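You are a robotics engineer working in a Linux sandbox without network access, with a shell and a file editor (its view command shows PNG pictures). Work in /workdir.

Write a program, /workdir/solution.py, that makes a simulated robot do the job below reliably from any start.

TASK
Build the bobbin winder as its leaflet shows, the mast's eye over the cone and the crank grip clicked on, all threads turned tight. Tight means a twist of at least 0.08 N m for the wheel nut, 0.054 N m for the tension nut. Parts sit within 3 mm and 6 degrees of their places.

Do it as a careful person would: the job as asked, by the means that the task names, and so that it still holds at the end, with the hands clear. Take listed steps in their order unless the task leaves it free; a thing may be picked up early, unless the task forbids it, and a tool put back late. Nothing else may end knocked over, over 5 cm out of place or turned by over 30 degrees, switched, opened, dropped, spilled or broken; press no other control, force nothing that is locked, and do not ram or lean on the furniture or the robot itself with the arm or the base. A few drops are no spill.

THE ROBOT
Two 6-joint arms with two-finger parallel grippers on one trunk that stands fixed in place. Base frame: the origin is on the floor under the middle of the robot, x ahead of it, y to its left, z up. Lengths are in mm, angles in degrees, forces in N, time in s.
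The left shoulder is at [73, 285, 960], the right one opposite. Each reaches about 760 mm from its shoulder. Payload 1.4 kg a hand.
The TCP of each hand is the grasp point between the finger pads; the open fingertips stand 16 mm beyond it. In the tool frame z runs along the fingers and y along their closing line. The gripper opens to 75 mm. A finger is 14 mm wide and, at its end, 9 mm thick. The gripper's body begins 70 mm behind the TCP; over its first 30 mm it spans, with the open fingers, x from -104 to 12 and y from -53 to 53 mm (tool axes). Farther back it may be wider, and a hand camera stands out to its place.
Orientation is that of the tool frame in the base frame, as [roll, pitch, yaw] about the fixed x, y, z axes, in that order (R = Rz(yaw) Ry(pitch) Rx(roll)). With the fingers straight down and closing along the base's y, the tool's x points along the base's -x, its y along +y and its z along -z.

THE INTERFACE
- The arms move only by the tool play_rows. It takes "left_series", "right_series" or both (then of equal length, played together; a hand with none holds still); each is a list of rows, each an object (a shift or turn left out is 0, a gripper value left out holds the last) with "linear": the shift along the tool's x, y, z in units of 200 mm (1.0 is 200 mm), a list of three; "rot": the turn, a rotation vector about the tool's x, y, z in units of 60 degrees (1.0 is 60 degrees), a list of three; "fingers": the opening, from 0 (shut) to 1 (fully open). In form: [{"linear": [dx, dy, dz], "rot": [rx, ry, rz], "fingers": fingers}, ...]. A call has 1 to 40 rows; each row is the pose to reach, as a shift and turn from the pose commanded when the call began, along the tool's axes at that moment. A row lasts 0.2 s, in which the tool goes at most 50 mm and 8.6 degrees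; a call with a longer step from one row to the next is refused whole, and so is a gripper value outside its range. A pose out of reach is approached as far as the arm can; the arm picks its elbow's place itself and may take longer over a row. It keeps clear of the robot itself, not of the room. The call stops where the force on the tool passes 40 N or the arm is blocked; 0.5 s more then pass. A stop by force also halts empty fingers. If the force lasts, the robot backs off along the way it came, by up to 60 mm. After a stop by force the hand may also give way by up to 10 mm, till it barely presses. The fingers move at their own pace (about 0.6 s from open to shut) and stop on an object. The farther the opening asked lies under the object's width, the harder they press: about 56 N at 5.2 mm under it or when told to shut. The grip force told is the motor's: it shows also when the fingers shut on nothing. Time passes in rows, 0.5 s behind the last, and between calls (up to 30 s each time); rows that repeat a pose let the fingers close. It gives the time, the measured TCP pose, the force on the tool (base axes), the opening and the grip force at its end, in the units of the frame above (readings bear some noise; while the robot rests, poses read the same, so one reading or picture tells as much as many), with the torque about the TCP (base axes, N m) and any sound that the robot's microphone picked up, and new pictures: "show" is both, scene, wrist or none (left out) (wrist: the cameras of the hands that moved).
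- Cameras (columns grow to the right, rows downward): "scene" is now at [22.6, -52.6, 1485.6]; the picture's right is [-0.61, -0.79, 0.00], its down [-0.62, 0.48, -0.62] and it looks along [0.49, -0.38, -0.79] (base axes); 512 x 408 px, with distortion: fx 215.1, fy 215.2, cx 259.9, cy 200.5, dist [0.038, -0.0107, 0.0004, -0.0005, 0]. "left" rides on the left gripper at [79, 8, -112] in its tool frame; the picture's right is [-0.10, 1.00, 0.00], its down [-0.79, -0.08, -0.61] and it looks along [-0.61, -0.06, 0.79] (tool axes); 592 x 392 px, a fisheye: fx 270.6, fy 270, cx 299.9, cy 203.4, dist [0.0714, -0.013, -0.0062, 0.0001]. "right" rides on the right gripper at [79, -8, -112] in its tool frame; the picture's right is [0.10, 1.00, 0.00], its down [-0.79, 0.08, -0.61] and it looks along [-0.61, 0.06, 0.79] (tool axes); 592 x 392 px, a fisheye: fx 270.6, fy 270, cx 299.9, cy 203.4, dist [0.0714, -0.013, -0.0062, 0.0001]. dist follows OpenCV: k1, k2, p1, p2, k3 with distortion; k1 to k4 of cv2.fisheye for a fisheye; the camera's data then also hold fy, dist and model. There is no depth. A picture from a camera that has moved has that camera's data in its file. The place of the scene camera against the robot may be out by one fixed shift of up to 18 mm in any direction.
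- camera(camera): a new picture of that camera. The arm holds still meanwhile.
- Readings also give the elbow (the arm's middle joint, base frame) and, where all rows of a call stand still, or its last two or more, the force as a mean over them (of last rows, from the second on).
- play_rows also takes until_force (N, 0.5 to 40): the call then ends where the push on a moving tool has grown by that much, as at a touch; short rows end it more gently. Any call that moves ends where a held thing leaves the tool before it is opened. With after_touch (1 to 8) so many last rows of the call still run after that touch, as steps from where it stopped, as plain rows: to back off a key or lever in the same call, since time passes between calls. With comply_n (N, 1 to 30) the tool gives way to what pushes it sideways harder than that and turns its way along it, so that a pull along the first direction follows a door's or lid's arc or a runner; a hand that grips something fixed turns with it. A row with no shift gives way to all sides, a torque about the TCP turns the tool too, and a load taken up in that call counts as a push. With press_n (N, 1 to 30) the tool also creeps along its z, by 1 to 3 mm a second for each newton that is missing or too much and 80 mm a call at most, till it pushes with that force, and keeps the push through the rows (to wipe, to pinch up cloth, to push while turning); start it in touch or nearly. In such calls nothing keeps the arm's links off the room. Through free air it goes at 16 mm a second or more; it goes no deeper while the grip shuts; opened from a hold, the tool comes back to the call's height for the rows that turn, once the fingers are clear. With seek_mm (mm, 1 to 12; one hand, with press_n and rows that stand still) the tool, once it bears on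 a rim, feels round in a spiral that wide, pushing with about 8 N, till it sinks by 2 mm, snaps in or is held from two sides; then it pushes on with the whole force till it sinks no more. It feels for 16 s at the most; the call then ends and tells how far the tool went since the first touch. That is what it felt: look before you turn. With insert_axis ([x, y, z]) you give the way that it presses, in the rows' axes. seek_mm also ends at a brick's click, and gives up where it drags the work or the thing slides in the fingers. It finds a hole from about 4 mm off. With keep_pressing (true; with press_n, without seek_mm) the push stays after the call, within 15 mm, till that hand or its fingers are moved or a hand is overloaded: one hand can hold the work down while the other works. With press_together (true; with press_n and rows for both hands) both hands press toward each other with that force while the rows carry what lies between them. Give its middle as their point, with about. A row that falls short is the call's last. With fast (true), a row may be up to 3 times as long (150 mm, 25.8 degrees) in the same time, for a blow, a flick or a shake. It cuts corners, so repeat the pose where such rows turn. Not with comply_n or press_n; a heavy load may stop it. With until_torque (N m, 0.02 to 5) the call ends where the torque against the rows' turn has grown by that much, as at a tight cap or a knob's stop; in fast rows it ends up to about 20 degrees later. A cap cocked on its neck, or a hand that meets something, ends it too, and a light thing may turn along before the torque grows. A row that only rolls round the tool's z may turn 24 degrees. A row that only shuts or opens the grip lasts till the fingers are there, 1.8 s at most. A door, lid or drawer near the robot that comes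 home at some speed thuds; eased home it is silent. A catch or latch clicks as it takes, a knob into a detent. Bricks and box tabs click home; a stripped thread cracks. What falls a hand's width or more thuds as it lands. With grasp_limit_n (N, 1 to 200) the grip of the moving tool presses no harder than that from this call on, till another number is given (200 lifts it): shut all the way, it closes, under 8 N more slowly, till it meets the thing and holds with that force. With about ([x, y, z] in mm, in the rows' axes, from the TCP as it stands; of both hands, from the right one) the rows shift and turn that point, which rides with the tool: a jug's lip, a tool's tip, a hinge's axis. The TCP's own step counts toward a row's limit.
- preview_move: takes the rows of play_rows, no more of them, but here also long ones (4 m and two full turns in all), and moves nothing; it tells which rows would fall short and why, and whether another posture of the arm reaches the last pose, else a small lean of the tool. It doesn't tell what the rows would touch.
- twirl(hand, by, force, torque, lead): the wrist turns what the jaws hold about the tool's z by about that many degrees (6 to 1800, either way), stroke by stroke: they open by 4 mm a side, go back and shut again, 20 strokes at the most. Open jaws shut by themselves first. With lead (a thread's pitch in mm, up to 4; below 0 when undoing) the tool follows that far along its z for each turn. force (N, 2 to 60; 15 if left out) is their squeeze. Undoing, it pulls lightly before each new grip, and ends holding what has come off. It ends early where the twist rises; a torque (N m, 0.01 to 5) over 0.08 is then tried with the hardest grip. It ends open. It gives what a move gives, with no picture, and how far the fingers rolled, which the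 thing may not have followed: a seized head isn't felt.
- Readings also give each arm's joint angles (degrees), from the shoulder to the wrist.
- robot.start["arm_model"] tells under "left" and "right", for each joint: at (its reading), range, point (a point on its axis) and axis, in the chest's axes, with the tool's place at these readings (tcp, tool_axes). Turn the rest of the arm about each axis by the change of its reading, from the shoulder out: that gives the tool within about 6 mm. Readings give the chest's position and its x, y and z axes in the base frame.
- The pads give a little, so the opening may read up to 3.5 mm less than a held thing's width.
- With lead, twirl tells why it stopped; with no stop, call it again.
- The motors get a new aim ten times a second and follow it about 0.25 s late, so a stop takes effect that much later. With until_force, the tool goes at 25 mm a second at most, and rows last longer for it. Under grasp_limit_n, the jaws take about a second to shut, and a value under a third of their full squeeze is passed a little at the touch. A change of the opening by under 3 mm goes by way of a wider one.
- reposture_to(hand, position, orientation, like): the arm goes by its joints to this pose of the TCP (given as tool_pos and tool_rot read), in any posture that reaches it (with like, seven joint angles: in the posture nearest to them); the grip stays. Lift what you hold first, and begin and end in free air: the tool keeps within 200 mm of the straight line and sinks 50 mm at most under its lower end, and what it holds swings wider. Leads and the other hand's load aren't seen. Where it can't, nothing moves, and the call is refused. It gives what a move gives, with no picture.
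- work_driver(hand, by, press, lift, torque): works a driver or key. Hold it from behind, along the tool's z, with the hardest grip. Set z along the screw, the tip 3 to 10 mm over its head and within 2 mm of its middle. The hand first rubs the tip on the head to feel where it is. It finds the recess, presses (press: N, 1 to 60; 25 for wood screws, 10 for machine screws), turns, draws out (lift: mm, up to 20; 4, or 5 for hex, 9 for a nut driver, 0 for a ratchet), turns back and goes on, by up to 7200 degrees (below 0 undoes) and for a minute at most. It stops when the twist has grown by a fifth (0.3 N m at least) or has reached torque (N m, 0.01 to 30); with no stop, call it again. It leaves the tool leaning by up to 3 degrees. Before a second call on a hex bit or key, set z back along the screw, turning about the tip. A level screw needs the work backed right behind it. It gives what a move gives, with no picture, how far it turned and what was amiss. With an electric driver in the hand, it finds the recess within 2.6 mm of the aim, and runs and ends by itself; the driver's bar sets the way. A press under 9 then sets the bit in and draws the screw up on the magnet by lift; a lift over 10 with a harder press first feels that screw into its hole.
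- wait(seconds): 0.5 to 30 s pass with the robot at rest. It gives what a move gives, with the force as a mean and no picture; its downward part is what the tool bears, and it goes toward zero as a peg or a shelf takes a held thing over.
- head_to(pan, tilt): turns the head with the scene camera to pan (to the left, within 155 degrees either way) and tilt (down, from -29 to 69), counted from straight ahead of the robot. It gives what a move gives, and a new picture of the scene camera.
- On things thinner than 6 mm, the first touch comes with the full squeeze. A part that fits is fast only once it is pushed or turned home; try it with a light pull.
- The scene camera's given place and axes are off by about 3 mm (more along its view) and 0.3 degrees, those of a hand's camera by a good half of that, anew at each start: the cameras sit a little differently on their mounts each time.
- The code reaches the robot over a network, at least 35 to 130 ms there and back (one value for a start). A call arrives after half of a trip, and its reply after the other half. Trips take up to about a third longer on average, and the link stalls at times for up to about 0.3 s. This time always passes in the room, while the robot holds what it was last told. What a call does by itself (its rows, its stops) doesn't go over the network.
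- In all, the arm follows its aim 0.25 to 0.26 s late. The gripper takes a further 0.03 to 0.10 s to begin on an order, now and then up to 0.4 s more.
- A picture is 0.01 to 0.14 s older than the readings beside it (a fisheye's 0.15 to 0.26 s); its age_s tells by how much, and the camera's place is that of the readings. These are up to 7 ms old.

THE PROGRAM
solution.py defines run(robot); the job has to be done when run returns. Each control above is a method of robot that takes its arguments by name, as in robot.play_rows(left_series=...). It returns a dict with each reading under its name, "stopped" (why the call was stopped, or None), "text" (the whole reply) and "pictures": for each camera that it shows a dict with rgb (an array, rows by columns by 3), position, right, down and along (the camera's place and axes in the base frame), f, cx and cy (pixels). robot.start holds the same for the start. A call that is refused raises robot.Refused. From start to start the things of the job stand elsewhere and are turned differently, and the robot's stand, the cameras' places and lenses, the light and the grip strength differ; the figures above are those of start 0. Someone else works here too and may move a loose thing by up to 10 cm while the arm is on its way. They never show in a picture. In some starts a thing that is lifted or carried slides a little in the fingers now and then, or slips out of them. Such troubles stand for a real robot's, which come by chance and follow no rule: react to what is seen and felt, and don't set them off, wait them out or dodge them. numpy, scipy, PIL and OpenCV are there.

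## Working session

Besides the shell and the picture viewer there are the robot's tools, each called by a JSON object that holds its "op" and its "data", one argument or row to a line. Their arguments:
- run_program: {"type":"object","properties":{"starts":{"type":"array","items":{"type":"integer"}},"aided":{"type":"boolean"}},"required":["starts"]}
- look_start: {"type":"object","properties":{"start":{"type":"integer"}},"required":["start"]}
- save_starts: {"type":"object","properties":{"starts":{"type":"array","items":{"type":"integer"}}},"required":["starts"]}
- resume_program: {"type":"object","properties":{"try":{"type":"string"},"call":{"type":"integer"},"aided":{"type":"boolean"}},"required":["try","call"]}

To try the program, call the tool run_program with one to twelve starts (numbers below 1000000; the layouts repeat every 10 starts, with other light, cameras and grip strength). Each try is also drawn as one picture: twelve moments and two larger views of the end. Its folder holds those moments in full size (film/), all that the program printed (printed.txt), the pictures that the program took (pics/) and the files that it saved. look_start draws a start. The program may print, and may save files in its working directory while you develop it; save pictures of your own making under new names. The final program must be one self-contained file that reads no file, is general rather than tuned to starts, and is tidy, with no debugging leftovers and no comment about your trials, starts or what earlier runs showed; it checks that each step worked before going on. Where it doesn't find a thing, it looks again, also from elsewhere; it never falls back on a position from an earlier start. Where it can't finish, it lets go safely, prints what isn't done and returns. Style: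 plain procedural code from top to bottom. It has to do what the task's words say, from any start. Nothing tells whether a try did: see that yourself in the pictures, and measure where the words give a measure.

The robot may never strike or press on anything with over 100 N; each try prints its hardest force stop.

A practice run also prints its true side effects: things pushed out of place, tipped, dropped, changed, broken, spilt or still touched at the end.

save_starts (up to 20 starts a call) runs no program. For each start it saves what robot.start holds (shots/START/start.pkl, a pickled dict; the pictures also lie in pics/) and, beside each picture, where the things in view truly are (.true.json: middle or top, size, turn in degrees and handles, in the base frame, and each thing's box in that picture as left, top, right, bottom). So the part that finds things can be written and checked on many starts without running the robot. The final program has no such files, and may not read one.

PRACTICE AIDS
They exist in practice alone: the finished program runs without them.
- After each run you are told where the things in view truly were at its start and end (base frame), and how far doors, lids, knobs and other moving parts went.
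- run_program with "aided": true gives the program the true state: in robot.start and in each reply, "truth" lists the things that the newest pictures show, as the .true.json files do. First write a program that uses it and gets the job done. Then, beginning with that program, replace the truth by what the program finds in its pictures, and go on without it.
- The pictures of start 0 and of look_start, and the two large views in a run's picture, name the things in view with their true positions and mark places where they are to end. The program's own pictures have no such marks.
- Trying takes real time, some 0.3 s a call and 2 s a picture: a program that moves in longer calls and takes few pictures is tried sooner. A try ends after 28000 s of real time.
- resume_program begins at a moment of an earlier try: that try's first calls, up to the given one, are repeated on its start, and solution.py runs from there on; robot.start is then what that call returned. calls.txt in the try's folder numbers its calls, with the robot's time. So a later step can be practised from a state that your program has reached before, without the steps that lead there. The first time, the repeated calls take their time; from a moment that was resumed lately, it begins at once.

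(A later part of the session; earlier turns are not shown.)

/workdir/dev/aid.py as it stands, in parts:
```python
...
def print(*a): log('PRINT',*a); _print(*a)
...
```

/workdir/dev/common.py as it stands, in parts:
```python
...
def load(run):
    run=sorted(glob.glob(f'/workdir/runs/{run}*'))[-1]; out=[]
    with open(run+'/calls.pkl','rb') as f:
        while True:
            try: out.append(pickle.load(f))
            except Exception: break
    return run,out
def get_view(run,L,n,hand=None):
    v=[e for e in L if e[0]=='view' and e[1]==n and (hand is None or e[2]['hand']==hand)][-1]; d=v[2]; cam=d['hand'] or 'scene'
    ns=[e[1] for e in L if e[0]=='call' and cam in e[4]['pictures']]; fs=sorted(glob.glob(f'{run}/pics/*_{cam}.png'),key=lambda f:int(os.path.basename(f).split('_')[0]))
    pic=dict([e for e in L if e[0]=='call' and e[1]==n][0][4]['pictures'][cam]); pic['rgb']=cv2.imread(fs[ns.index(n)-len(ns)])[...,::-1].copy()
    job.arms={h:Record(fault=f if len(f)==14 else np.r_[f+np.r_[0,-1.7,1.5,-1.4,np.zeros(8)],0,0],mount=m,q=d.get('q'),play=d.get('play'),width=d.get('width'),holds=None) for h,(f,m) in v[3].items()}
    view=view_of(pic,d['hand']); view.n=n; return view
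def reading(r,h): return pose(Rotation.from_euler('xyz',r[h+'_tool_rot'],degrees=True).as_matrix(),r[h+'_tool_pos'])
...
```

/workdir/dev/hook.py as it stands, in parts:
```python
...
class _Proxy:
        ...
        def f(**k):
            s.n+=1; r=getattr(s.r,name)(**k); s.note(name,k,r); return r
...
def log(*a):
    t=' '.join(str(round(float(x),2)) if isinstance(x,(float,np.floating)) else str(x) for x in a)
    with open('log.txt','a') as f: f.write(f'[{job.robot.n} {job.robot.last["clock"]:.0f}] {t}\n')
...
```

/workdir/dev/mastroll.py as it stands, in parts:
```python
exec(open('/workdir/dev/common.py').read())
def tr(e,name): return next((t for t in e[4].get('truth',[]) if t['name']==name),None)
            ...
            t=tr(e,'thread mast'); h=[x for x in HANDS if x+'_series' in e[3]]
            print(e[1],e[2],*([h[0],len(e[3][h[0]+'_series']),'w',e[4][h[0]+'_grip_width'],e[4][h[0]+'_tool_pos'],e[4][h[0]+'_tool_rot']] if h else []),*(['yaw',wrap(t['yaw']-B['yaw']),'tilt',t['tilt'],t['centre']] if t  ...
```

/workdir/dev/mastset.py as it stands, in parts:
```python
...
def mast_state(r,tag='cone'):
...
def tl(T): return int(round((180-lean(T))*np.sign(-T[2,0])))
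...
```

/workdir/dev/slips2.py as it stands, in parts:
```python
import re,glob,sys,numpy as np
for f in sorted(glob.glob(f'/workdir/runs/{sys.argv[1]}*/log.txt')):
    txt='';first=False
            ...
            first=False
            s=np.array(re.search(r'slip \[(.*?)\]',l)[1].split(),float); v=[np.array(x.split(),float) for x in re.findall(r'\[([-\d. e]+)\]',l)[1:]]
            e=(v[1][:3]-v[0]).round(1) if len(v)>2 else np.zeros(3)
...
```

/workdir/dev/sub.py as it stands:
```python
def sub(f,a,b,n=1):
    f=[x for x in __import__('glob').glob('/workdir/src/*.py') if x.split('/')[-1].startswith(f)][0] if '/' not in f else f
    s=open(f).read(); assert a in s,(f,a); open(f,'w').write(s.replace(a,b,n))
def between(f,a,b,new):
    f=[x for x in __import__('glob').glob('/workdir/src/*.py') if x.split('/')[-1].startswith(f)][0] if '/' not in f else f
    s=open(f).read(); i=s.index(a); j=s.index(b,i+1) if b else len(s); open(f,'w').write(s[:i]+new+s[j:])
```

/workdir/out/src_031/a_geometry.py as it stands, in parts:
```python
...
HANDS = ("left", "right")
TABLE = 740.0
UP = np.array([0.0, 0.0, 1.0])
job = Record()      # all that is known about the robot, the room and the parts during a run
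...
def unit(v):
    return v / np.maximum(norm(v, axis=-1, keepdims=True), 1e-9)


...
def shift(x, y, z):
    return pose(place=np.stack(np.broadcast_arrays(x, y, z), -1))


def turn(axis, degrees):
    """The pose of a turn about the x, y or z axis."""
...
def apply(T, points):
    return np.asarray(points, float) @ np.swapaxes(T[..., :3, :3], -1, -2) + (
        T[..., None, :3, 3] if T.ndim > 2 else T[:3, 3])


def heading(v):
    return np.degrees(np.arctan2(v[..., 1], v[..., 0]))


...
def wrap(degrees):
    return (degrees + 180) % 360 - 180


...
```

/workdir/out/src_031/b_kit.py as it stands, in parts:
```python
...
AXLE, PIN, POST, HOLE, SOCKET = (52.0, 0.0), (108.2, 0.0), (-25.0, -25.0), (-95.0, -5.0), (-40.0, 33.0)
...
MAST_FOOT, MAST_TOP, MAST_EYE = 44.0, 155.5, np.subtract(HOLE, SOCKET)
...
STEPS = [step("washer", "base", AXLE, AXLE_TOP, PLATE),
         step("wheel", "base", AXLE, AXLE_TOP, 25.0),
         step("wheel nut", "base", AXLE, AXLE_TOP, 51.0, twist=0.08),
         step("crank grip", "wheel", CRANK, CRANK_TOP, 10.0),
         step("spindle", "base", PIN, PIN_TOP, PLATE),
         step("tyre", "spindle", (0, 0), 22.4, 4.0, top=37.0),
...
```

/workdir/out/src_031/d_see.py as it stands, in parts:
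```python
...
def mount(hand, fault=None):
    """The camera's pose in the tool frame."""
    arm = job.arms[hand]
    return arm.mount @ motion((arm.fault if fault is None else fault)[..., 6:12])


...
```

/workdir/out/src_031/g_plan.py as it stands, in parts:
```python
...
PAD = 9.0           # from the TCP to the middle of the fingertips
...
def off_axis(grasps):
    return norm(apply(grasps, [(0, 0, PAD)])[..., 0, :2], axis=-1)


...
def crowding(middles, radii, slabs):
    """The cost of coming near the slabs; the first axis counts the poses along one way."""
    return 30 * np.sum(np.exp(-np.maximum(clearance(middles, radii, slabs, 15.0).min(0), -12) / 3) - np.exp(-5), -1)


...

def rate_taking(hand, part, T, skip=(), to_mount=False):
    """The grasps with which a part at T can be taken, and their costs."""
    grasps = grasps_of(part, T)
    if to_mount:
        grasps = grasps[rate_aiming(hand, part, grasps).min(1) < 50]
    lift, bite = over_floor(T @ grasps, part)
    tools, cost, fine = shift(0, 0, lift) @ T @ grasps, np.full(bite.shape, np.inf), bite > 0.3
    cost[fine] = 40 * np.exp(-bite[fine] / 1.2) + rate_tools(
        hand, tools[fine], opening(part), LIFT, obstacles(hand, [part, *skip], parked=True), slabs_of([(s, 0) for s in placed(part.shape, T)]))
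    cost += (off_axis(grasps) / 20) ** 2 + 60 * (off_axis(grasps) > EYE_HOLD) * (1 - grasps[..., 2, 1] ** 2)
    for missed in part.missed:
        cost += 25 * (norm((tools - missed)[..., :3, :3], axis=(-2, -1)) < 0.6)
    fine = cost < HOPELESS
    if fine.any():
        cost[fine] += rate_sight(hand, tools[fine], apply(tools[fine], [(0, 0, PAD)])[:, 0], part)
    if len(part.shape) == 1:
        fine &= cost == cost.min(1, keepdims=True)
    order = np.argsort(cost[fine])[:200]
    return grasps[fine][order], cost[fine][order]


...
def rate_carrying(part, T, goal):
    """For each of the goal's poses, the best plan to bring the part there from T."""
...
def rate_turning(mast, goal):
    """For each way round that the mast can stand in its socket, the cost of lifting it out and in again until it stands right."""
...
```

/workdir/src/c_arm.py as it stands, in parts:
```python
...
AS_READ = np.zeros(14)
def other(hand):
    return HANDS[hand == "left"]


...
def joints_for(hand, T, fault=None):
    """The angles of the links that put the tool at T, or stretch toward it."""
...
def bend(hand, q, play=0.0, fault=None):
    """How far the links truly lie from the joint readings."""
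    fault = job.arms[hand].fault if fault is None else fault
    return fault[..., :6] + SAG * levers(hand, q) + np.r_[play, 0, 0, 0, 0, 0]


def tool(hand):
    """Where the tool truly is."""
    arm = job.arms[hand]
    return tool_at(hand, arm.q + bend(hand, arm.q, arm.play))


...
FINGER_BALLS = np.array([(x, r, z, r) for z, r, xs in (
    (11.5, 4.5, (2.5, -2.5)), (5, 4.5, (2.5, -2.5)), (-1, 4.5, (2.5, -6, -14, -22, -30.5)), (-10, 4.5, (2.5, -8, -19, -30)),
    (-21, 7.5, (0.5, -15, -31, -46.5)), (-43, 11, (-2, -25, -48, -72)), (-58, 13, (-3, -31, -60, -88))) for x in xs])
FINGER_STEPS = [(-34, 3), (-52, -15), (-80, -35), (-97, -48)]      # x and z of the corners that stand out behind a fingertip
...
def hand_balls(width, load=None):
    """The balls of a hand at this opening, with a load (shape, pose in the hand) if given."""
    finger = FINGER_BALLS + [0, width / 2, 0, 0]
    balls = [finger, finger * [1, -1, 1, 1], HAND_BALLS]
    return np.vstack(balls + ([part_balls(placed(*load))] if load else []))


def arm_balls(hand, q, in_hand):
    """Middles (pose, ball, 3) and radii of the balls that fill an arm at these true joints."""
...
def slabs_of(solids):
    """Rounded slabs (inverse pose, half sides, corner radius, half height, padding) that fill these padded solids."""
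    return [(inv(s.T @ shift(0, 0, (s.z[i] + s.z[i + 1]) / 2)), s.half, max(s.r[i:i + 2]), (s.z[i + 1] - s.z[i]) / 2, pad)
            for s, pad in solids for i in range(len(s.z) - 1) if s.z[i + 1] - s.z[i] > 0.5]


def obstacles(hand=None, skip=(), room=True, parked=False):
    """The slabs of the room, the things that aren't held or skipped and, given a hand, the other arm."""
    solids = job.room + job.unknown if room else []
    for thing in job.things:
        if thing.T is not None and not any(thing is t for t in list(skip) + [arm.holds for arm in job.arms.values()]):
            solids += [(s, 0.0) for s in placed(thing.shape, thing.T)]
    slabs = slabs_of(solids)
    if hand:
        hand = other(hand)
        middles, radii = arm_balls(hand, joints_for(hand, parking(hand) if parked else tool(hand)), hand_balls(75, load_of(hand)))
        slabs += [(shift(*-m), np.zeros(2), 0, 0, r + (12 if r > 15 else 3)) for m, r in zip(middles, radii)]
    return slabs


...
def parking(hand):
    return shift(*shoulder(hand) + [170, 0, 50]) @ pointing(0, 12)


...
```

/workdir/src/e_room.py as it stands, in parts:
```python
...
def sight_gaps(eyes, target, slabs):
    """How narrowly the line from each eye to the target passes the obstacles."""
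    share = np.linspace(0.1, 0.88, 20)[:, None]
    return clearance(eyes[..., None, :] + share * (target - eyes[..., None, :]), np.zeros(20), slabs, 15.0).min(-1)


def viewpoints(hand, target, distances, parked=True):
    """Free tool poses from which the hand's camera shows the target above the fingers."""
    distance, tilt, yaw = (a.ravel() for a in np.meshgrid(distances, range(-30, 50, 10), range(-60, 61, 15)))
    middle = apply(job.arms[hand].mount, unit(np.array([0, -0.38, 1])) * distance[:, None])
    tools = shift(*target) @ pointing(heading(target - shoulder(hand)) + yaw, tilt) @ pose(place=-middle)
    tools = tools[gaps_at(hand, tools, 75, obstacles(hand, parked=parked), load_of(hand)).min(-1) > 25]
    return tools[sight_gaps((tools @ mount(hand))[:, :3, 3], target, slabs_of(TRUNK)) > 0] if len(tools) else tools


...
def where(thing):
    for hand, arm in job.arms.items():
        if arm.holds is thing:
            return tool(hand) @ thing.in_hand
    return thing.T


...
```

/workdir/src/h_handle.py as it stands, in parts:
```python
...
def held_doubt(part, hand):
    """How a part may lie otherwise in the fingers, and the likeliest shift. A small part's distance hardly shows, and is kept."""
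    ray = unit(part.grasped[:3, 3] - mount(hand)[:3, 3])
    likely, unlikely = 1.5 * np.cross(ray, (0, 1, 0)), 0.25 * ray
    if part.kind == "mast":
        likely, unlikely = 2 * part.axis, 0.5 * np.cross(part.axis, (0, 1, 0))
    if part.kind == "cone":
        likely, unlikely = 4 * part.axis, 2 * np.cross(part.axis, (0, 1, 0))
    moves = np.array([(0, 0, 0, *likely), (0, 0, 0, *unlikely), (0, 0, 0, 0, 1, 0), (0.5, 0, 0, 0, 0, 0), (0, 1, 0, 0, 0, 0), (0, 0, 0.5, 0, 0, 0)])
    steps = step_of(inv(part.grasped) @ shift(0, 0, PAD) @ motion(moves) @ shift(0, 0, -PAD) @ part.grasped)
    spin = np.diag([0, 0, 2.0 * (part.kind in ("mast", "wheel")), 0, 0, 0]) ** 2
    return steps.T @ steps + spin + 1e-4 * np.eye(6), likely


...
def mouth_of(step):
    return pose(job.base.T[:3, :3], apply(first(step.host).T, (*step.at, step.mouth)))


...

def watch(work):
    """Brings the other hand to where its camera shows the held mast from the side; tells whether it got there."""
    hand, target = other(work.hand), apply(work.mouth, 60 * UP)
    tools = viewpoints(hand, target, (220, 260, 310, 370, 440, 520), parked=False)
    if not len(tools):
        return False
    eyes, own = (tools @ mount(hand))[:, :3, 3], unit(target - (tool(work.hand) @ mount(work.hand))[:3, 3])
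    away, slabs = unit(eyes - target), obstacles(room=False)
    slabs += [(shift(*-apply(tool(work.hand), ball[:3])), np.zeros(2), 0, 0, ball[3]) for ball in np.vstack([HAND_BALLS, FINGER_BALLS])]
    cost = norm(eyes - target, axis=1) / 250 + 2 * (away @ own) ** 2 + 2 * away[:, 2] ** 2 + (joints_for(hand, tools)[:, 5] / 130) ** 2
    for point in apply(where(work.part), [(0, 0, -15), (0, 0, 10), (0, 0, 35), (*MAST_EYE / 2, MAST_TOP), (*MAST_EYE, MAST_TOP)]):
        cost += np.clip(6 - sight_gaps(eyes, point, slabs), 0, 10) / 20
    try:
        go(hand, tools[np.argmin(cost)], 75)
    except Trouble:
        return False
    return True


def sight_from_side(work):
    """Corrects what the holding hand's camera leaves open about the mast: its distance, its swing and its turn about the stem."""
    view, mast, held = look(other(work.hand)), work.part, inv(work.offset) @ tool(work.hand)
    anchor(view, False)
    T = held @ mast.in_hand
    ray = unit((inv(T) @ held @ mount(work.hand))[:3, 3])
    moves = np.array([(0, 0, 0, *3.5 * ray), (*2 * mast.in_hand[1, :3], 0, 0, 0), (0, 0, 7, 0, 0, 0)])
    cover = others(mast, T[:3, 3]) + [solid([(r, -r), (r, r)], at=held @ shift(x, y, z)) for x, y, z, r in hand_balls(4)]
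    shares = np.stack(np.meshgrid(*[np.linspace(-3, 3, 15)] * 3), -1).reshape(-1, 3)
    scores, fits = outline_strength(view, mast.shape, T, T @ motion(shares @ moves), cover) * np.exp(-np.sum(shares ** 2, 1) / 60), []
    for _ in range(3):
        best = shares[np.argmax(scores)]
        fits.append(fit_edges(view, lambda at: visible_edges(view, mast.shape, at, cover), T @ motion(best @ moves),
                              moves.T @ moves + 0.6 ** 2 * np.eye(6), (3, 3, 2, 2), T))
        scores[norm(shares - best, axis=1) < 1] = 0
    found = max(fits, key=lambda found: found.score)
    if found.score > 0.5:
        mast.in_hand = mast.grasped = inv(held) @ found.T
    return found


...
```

```bash
cd /workdir; cat > dev/landerr.py <<'E'
exec(open('/workdir/dev/common.py').read())
import re
def tr(e,name): return next((t for t in e[4].get('truth',[]) if t['name']==name),None)
KIND=sys.argv[1]
for run in sorted(sum((glob.glob(f'/workdir/runs/{p}_*') for p in sys.argv[2:]),[])):
    lines=open(run+'/log.txt').read().splitlines(); L=None
    for i,l in enumerate(lines):
        if f' pick {KIND} ' not in l: continue
        nxt=lines[i+1:i+22]; stop=[k for k,x in enumerate(nxt) if 'PRINT' in x or ' pick ' in x.replace('see '+KIND+' pick','') or 'laid' in x or 'STEP' in x]; nxt=nxt[:stop[0]] if stop else nxt
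        near=[x for x in nxt if ' near ' in x][:2]; pk=[x for x in nxt if 'picked' in x]
        if not near or not pk or 'None' in near[0]: continue
        if L is None: _,L=load(run.split('/')[-1]); calls={e[1]:e for e in L if e[0]=='call'}
        n=int(pk[0].split()[0][1:]); h='left' if ' left ' in l else 'right'; v=get_view(run,L,n)
        g=[k for k in range(n-4,n) if calls[k][3].get(h+'_series',[{}])[-1].get('fingers')==0][0]; out=[]
        for k in (g-2,g-1,g):
            if 'clock' not in calls[k][4]: out.append(np.nan); continue
            job.arms[h].q=joints_for(h,reading(calls[k][4],h),AS_READ); T=tool(h); w=calls[k][4][h+'_grip_width']/2
            out.append(apply(T,[(x,y,16) for x in (7,-7) for y in (w,-w,w+9,-w-9)])[:,2].min()-TABLE)
        if out[1]>12: continue
        n2=int(near[0].split()[0][1:]); vs=[e for e in L if e[0]=='view' and e[1]<=n2 and e[2]['hand']==h][-1]; v=get_view(run,L,vs[1]); base=[e for e in L if e[0]=='fit' and e[1]==vs[1] and isinstance(e[2],str) and e[2]=='base'][0][3]
        fwd=unit((inv(base)@v.T)[:3,2]*(1,1,0)); es=[]
        for x in near:
            a=[np.array(y.split(),float) for y in re.findall(r'\[([-\d. e]+)\]',x)[1:]]; e=a[1][:3]-a[0]; es.append([e@fwd,e[2]])
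        print(run[-12:],n,h,'corner',np.round(out,1),'true-seen fwd,z',np.round(np.mean(es,0),1))
E
python dev/landerr.py mast 028 030 031 033 2>&1 | tail -40
```

```text
/028_start92 896 left corner [148.6   nan 149.7] true-seen fwd,z [-0.4  0.1]
/028_start92 928 left corner [76.3  nan 76.2] true-seen fwd,z [ 3.5 -2.2]
/028_start92 1111 right corner [3.3 4.4 4.1] true-seen fwd,z [-2.1 -0.5]
/028_start93 783 right corner [4.  4.4 4.7] true-seen fwd,z [ 0.  -3.6]
/028_start94 815 left corner [0.2 1.1 2.6] true-seen fwd,z [-0.6  1.1]
/028_start96 1102 left corner [-0.1  0.7  0.7] true-seen fwd,z [-4.8  8.6]
/028_start97 638 right corner [0.2 0.7 2.6] true-seen fwd,z [ 0.1 -1.1]
/028_start97 667 right corner [75.5  nan 74.2] true-seen fwd,z [ 0.4 -1.3]
/028_start98 799 right corner [5.3 5.8 5.8] true-seen fwd,z [-3.3 -0.3]
/028_start99 1167 right corner [4.9 5.6 5.5] true-seen fwd,z [-1.2 -0.4]
/028_start99 1199 left corner [145.9   nan 147.5] true-seen fwd,z [0.3 1. ]
/028_start99 1357 right corner [1.7 3.  3. ] true-seen fwd,z [-2.4  0.1]
030_start112 237 right corner [2.5 3.7 3.5] true-seen fwd,z [-0.3 -0.3]
030_start112 272 left corner [75.3  nan 74.4] true-seen fwd,z [-0.7 -0.3]
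030_start116 481 left corner [5.7 6.3 6.4] true-seen fwd,z [0.5 0.7]
030_start117 208 right corner [5.2 5.9 5.8] true-seen fwd,z [-3.4  1.2]
030_start117 253 right corner [99.9  nan 99.2] true-seen fwd,z [1.1 1.5]
030_start119 435 left corner [3.6 4.9 4.4] true-seen fwd,z [ 1.9 -0.9]
030_start119 463 left corner [75.8  nan 75.6] true-seen fwd,z [-0.2 -0.3]
031_start120 679 right corner [4.7 5.2 5.3] true-seen fwd,z [ 1.2 -1.1]
031_start121 746 right corner [0.8 1.3 1.8] true-seen fwd,z [ 1.  -0.8]
031_start122 725 right corner [5.1 6.4 6.4] true-seen fwd,z [-0.3 -0.1]
031_start122 756 left corner [75.7  nan 75.4] true-seen fwd,z [ 3.  -0.1]
031_start123 760 right corner [5.4 6.3 6.3] true-seen fwd,z [ 0.7 -1. ]
031_start124 741 left corner [-1.3  0.2  2.5] true-seen fwd,z [ 2.7 -3.6]
031_start125 804 right corner [-0.   0.   0.7] true-seen fwd,z [ 4.7 -0.2]
031_start126 894 right corner [5.2 5.8 5.8] true-seen fwd,z [-5.5  1.4]
031_start127 680 right corner [4.9 5.7 5.8] true-seen fwd,z [-1.7 -0.1]
031_start127 710 right corner [101.9   nan 101.5] true-seen fwd,z [1.5 0.5]
031_start128 841 right corner [3.9 4.8 4.5] true-seen fwd,z [ 3.3 -0.5]
031_start129 839 right corner [0.1 1.8 3.3] true-seen fwd,z [ 1.  -0.8]
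031_start129 886 left corner [76.6  nan 75.8] true-seen fwd,z [1.3 0.4]
033_start120 214 right corner [4.5 5.4 5.1] true-seen fwd,z [ 0.9 -0.2]
033_start122 269 right corner [1.6 3.2 2.8] true-seen fwd,z [ 0.2 -0.1]
033_start122 307 left corner [75. nan 75.] true-seen fwd,z [ 3.1 -0.1]
033_start124 257 left corner [4.  5.2 5. ] true-seen fwd,z [ 0.6 -2. ]
033_start125 250 right corner [1.9 2.6 2.4] true-seen fwd,z [0.7 0.2]
033_start126 392 left corner [4.7 5.2 5.3] true-seen fwd,z [ 1.1 -0.7]
033_start129 299 right corner [0.1 1.1 2.4] true-seen fwd,z [1.3 0. ]
033_start129 342 left corner [75.8  nan 75.7] true-seen fwd,z [ 3.7 -0.5]
```

```bash
cd /workdir; cat > /tmp/e2.py <<'E'
exec(open('dev/sub.py').read())
sub('e','''def viewpoints(hand, target, distances, parked=True):''','''def viewpoints(hand, target, distances, parked=True, aside=60):''')
sub('e','''range(-30, 50, 10), range(-60, 61, 15)))''','''range(-30, 50, 10), range(-aside, aside + 1, 15)))''')
between('h','def watch(work):','def sight_from_side','''def watch(work):
    """Brings the other hand to where its camera best shows the held mast's distance and turn; tells whether it got there."""
    hand, T = other(work.hand), where(work.part)
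    tools = viewpoints(hand, apply(work.mouth, 60 * UP), (200, 240, 290, 350, 420, 500), False, 120)
    if not len(tools):
        return False
    eyes, cost = (tools @ mount(hand))[:, :3, 3], (joints_for(hand, tools)[:, 5] / 130) ** 2
    slabs = obstacles(room=False) + ball_slabs(*arm_balls(work.hand, joints_for(work.hand, tool(work.hand)), hand_balls(4)))
    ray, sweep = unit(T[:3, 3] - (tool(work.hand) @ mount(work.hand))[:3, 3]), unit(T[:3, :3] @ np.cross(UP, (*MAST_EYE, 0)))
    for points, way, weight in (([(0, 0, -12), (0, 0, 10), (0, 0, 35)], ray, 1), ([(*MAST_EYE * k, MAST_TOP) for k in (0.7, 1)], sweep, 0.5)):
        points = apply(T, points)
        free = np.mean([np.clip(sight_gaps(eyes, point, slabs) / 8 + 0.5, 0, 1) for point in points], 0)
        cost += weight * norm(eyes - points[0], axis=1) / 300 / (free * norm(np.cross(unit(eyes - points[0]), way), axis=1) ** 2 + 0.2)
    try:
        go(hand, tools[np.argmin(cost)], 75)
    except Trouble:
        return False
    return True


''')
sub('c','''        slabs += [(shift(*-m), np.zeros(2), 0, 0, r + (12 if r > 15 else 3)) for m, r in zip(middles, radii)]''','''        slabs += ball_slabs(middles, radii + np.where(radii > 15, 12, 3))''')
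sub('c','''def obstacles(hand=None''','''def ball_slabs(middles, radii):
    return [(shift(*-middle), np.zeros(2), 0, 0, radius) for middle, radius in zip(middles, radii)]


def obstacles(hand=None''')
E
python /tmp/e2.py; cat > dev/t9.py <<'E'
__name__='x'; exec(open('/workdir/dev/mastset.py').read())
def go(hand,T,w=None):
    a=job.arms[hand]; a.q=joints_for(hand,T)-bend(hand,joints_for(hand,T))
for s in range(120,130):
  r=f'031_start{s}'; lines=open(f'runs/{r}/log.txt').read().split('STEP mast',1)[1].splitlines(); run,L=load(r)
  for i in [i for i,l in enumerate(lines) if 'work yaw' in l][:2]:
    ns=[int(l.split()[0][1:]) for l in lines[i+1:i+3] if ' near ' in l][:1]
    if not ns: continue
    n=ns[0]; v=get_view(run,L,n); m=mast_state(r); h=v.hand
    for k in HANDS: job.arms[k].holds=None; go(k,parking(k))
    job.arms[h].q=v.q; f=[e for e in L if e[0]=='fit' and e[1]==n and isinstance(e[2],str) and e[2]=='mast'][-1]
    m.in_hand=m.grasped=inv(f[7]@inv(mount(h)))@f[4]; job.arms[h].holds=m
    w=Record(hand=h,part=m,mouth=mouth_of(STEPS[-1]),offset=np.eye(4)); t=time.time(); ok=watch(w); E=(tool(other(h))@mount(other(h)))[:3,3]; eye=E-w.mouth[:3,3]; own=(tool(h)@mount(h))[:3,3]-w.mouth[:3,3]
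    T=where(m); sw=unit(T[:3,:3]@np.cross(UP,(*MAST_EYE,0))); ey=apply(T,(*MAST_EYE,MAST_TOP))
    slabs = obstacles(room=False) + ball_slabs(*arm_balls(h, joints_for(h, tool(h)), hand_balls(4)))
    print(r[-3:],h[0],ok,eye.round(),own.round(),'d %.0f depth %.2f yaw %.2f'%(norm(eye),norm(np.cross(unit(eye),unit(own))),norm(np.cross(unit(E-ey),sw))),'gaps',np.round([sight_gaps(E,p,slabs) for p in (T[:3,3],ey)]),round(time.time()-t,2))
E
python dev/t9.py
```

```text
120 r True [-177.  305.  291.] [-106. -106.   86.] d 457 depth 0.99 yaw 0.95 gaps [ 2. 15.] 0.07
121 r True [-209.  122.  218.] [   5. -144.   59.] d 325 depth 0.99 yaw 0.70 gaps [15. 15.] 0.19
122 r True [-133.  326.  290.] [-148.   16.   64.] d 456 depth 0.81 yaw 0.88 gaps [15. 15.] 0.14
122 l True [-187. -172.  297.] [-106.   99.  113.] d 391 depth 0.86 yaw 0.82 gaps [15. 15.] 0.09
123 r True [-55. 238. 218.] [-124.  -89.   67.] d 328 depth 1.00 yaw 0.83 gaps [ 8. 15.] 0.15
124 l True [-171. -384.  334.] [-16. -46. 256.] d 537 depth 0.65 yaw 0.37 gaps [-7. -6.] 0.07
125 r True [-186.  152.  217.] [ -24. -142.   63.] d 323 depth 1.00 yaw 0.73 gaps [15. 15.] 0.3
126 r True [-167.  132.  338.] [ -54. -148.   87.] d 400 depth 0.96 yaw 0.93 gaps [15. 15.] 0.39
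127 r True [-32. 288. 252.] [-148.  -45.   87.] d 384 depth 0.98 yaw 0.98 gaps [15. 15.] 0.09
127 r True [-127.  325.  291.] [ 28. -52. 254.] d 454 depth 0.89 yaw 1.00 gaps [ 15. -18.] 0.12
128 r True [-218.  104.  218.] [  -9. -150.   65.] d 325 depth 1.00 yaw 0.87 gaps [14. 15.] 0.25
129 r True [-144.  324.  291.] [-146.    7.   56.] d 459 depth 0.83 yaw 0.79 gaps [15. 15.] 0.16
129 l True [-220. -192.  251.] [-107.  101.  113.] d 385 depth 0.89 yaw 0.76 gaps [15. 15.] 0.11
```

```bash
cd /workdir; cat dev/t7.py | head -20; cat > dev/t10.py <<'E'
__name__='x'; exec(open('/workdir/dev/mastset.py').read())
for s in map(int,sys.argv[1:]):
    r=f'031_start{s}'; m=mast_state(r); g=Record(poses=job.base.T@shift(*SOCKET,6)@turn('z',np.arange(0,360,90.)),costs=0.,rise=39,step=STEPS[-1]); txt=''
    for k in (1,2,3):
        p=rate_carrying(m,g.poses[k],g)[0]
        txt+=f' | {90*k}->0: {min(p.cost,999):.0f}'+(f' {p.hand[0]} t{tl(g.poses[k]@p.grasp)} {apply(p.grasp,(0,0,PAD)).round()} arm{wrap(heading(MAST_EYE)-heading(-p.grasp[:3,0]*1+p.grasp[:3,2])):.0f}' if p.cost<999 else '')
    print(s,txt,rate_turning(m,g).round())
E
python dev/t10.py 120 121 122 123 124 125 126 127 128 129; python - <<'E'
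exec(open('dev/sub.py').read())
sub('g','''    for missed in part.missed:''','''    if part.kind == "mast":
        shut = hand_balls(4)[:2 * len(FINGER_BALLS)]
        cost += (off_axis(grasps) < 5) * crowding(apply(grasps, shut[:, :3])[None], shut[:, 3] - 1, slabs_of([(part.shape[2], 0)]))
    for missed in part.missed:''')
E
python dev/t10.py 120 121 122 123 124 125 126 127 128 129
```

```text
exec(open('/workdir/dev/mastset.py').read().split("if __name__")[0])
for s in range(90,100):
    m=mast_state(f'028_start{s}'+'','survey') if f'028_start{s}' not in INSP else None
    if m is None:
        r=f'028_start{s}'; k=INSP.pop(r); mast_state(r,'survey'); INSP[r]=k
    txt=''; job.unknown=[]
    for part in job.things:
        if part.kind in GRIPS and part.T is not None and part.kind not in ('mast',):
            best=min(((np.min(c,initial=999),h,g[0] if len(g) else None) for h in HANDS for g,c in [rate_taking(h,part,part.T)]),key=lambda a:a[0])
            if best[0]>6 or best[2] is None or abs(tl(part.T@best[2]))>=30:
                txt+=f' | {part.kind} {best[1][0]}{best[0]:.0f}'+(f' t{tl(part.T@best[2])} b{over_floor(part.T@best[2],part)[1]:.1f}' if best[2] is not None else '')
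                if part.kind in ('tyre','wheel nut','tension nut','bobbin','wheel'):
                    d=plan_drag(part); txt+=f' drag {d.cost:.0f}'
    print(s,txt,flush=True)
120  | 90->0: 34 r t35 [  0.   0. 105.] arm175 | 180->0: 999 | 270->0: 39 r t60 [  0.   0. 105.] arm55 [ 0. 54. 93. 59.]
121  | 90->0: 12 l t5 [  0.   0. 103.] arm-175 | 180->0: 20 l t-5 [ 0.  0. 78.] arm125 | 270->0: 12 l t5 [  0.   0. 103.] arm175 [ 0. 32. 40. 32.]
122  | 90->0: 11 l t55 [ 0.  0. 80.] arm35 | 180->0: 999 | 270->0: 10 l t55 [-0.  0. 80.] arm-25 [ 0. 31. 74. 30.]
123  | 90->0: 13 r t15 [ -0.  -0. 104.] arm175 | 180->0: 27 r t5 [ 0.  0. 78.] arm-175 | 270->0: 11 r t50 [ 0.  0. 80.] arm35 [ 0. 33. 47. 31.]
124  | 90->0: 18 l t10 [ 0.  0. 78.] arm-175 | 180->0: 999 | 270->0: 24 l t10 [ 0.  0. 78.] arm165 [ 0. 38. 76. 44.]
125  | 90->0: 12 l t5 [  0.   0. 103.] arm-175 | 180->0: 9 l t-15 [ 0.  0. 57.] arm-105 | 270->0: 12 l t5 [  0.   0. 103.] arm175 [ 0. 32. 29. 32.]
126  | 90->0: 12 l t10 [  0.   0. 103.] arm-175 | 180->0: 12 l t-10 [ 0.  0. 78.] arm-125 | 270->0: 12 l t0 [ -0.   0. 102.] arm-175 [ 0. 32. 32. 32.]
127  | 90->0: 11 r t50 [ 0.  0. 80.] arm-25 | 180->0: 13 r t-5 [ -0.   0. 103.] arm-175 | 270->0: 12 r t5 [  0.   0. 103.] arm-175 [ 0. 31. 33. 32.]
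128  | 90->0: 77 r t50 [  0.   0. 130.] arm-175 | 180->0: 104 l t-10 [ 0.  0. 56.] arm115 | 270->0: 17 l t15 [ -0.  -0. 104.] arm175 [ 0. 97. 76. 37.]
129  | 90->0: 11 l t55 [ 0.  0. 80.] arm35 | 180->0: 999 | 270->0: 10 l t50 [ 0.  0. 80.] arm-25 [ 0. 31. 74. 30.]
120  | 90->0: 72 r t30 [  0.   0. 105.] arm175 | 180->0: 999 | 270->0: 55 r t50 [ 0.  0. 80.] arm55 [  0.  92. 126.  75.]
121  | 90->0: 21 l t0 [ 0.  0. 77.] arm-165 | 180->0: 25 l t-5 [ 0.  0. 78.] arm125 | 270->0: 20 l t0 [-0.  0. 77.] arm175 [ 0. 41. 45. 40.]
122  | 90->0: 16 l t55 [ 0.  0. 80.] arm35 | 180->0: 999 | 270->0: 14 l t55 [ 0.  0. 80.] arm-15 [ 0. 36. 79. 34.]
123  | 90->0: 23 r t10 [ 0.  0. 78.] arm175 | 180->0: 34 r t5 [ 0.  0. 78.] arm-175 | 270->0: 17 r t55 [ 0.  0. 80.] arm35 [ 0. 43. 54. 37.]
124  | 90->0: 26 l t10 [ 0.  0. 78.] arm-175 | 180->0: 999 | 270->0: 38 l t10 [ 0.  0. 78.] arm165 [  0.  46. 105.  58.]
125  | 90->0: 18 l t-5 [ 0.  0. 78.] arm-135 | 180->0: 9 l t-15 [ 0.  0. 57.] arm-105 | 270->0: 18 l t-5 [ 0.  0. 78.] arm135 [ 0. 38. 29. 38.]
126  | 90->0: 26 l t10 [ 0.  0. 78.] arm-175 | 180->0: 12 l t-10 [ 0.  0. 78.] arm-125 | 270->0: 16 l t-5 [-0.  0. 78.] arm-165 [ 0. 46. 32. 36.]
127  | 90->0: 14 r t60 [ 0.  0. 80.] arm-25 | 180->0: 18 r t-10 [  0.   0. 103.] arm-175 | 270->0: 20 r t0 [ 0.  0. 77.] arm-165 [ 0. 34. 38. 40.]
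128  | 90->0: 98 l t40 [-14. -10. 156.] arm-147 | 180->0: 104 l t-10 [ 0.  0. 56.] arm115 | 270->0: 30 l t10 [ 0.  0. 78.] arm175 [  0. 118. 108.  50.]
129  | 90->0: 16 l t55 [ 0.  0. 80.] arm35 | 180->0: 999 | 270->0: 14 l t55 [-0.  0. 80.] arm-25 [ 0. 36. 79. 34.]
```

```bash
cd /workdir; python - <<'E'
exec(open('dev/sub.py').read())
between('g','''    if part.kind == "mast":
        shut =''','''    for missed in part.missed:''','''    if part.kind == "mast":
        cost += (off_axis(grasps) < 5) * 4 * pinch_on_arm(grasps) ** 2
''')
sub('g','''def rate_taking(''','''def pinch_on_arm(grasps):
    """How far the fingers that shut on the mast's stem would push its arm aside, and so turn it."""
    x, y, z = np.moveaxis(apply(inv(grasps), [(*share * MAST_EYE, MAST_TOP) for share in (0.05, 0.1, 0.15, 0.2, 0.3)]), -1, 0)
    depth = np.max([np.minimum(np.minimum(x - front, 7 - x), end - z) for front, end in FINGER_STEPS], 0)
    return np.clip(depth + 4, 0, abs(y)).max(-1)


def rate_taking(''')
E
python dev/t10.py 120 121 122 123 124 125 126 127 128 129
```

```text
120  | 90->0: 48 r t35 [  0.   0. 105.] arm175 | 180->0: 999 | 270->0: 62 r t70 [  0.   0. 104.] arm65 [  0.  68. 130.  82.]
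121  | 90->0: 17 l t5 [  0.   0. 103.] arm-175 | 180->0: 21 l t-10 [ 0.  0. 78.] arm-95 | 270->0: 17 l t5 [  0.   0. 103.] arm-175 [ 0. 37. 41. 37.]
122  | 90->0: 15 l t60 [ 0.  0. 80.] arm65 | 180->0: 999 | 270->0: 13 l t55 [ 0.  0. 80.] arm-15 [ 0. 35. 79. 33.]
123  | 90->0: 24 r t20 [  0.   0. 129.] arm175 | 180->0: 32 r t5 [ 0.  0. 78.] arm-175 | 270->0: 17 r t55 [ 0.  0. 80.] arm35 [ 0. 44. 52. 37.]
124  | 90->0: 28 l t10 [ 0.  0. 78.] arm-175 | 180->0: 999 | 270->0: 44 l t10 [ 0.  0. 78.] arm175 [  0.  48. 110.  64.]
125  | 90->0: 17 l t5 [  0.   0. 103.] arm-175 | 180->0: 9 l t-15 [ 0.  0. 57.] arm-105 | 270->0: 17 l t5 [  0.   0. 103.] arm-175 [ 0. 37. 29. 37.]
126  | 90->0: 17 l t10 [  0.   0. 103.] arm-175 | 180->0: 12 l t-10 [ 0.  0. 78.] arm-125 | 270->0: 15 l t0 [ -0.   0. 102.] arm-175 [ 0. 37. 32. 35.]
127  | 90->0: 12 r t55 [ 0.  0. 80.] arm-5 | 180->0: 13 r t-5 [ -0.   0. 103.] arm-175 | 270->0: 17 r t5 [  0.   0. 103.] arm-175 [ 0. 32. 33. 37.]
128  | 90->0: 87 r t50 [  0.   0. 130.] arm-175 | 180->0: 104 l t-10 [ 0.  0. 56.] arm115 | 270->0: 29 l t20 [  0.   0. 129.] arm175 [  0. 107. 109.  49.]
129  | 90->0: 14 l t60 [ 0.  0. 80.] arm65 | 180->0: 999 | 270->0: 13 l t60 [ 0.  0. 80.] arm-25 [ 0. 34. 77. 33.]
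```

```bash
cd /workdir; ls; ls out | head -50; wc -l src/*; cat dev/build.sh; cp -r src out/src_033
```

```text
__pycache__
dev
out
pics
runs
shots
solution.py
src
start0
a.png
b.png
b1.png
cal1.pkl
cal3.pkl
cones.pkl
f1.txt
f2.txt
fric.pkl
insp_028_start90.pkl
insp_028_start93.pkl
insp_028_start96.pkl
insp_028_start99.pkl
lay0.png
lay1.png
lay2.png
maps.png
masts.pkl
picks
resid.pkl
side.png
src_015
src_018
src_023
src_024
src_025
src_027
src_028
src_028pre
src_029
src_031
state30.pkl
state35.pkl
top.png
truths.pkl
    97 src/a_geometry.py
    81 src/b_kit.py
   440 src/c_arm.py
   338 src/d_see.py
   250 src/e_room.py
   296 src/f_find.py
   265 src/g_plan.py
   748 src/h_handle.py
  2515 total
#!/bin/sh
# usage: build.sh [experiment file]; "final" leaves the hook out
cd /workdir
if [ "$1" = final ]; then cat src/*.py > solution.py; else cat src/*.py dev/hook.py dev/aid.py $1 > solution.py; fi
python -m py_compile solution.py && wc -l solution.py
```

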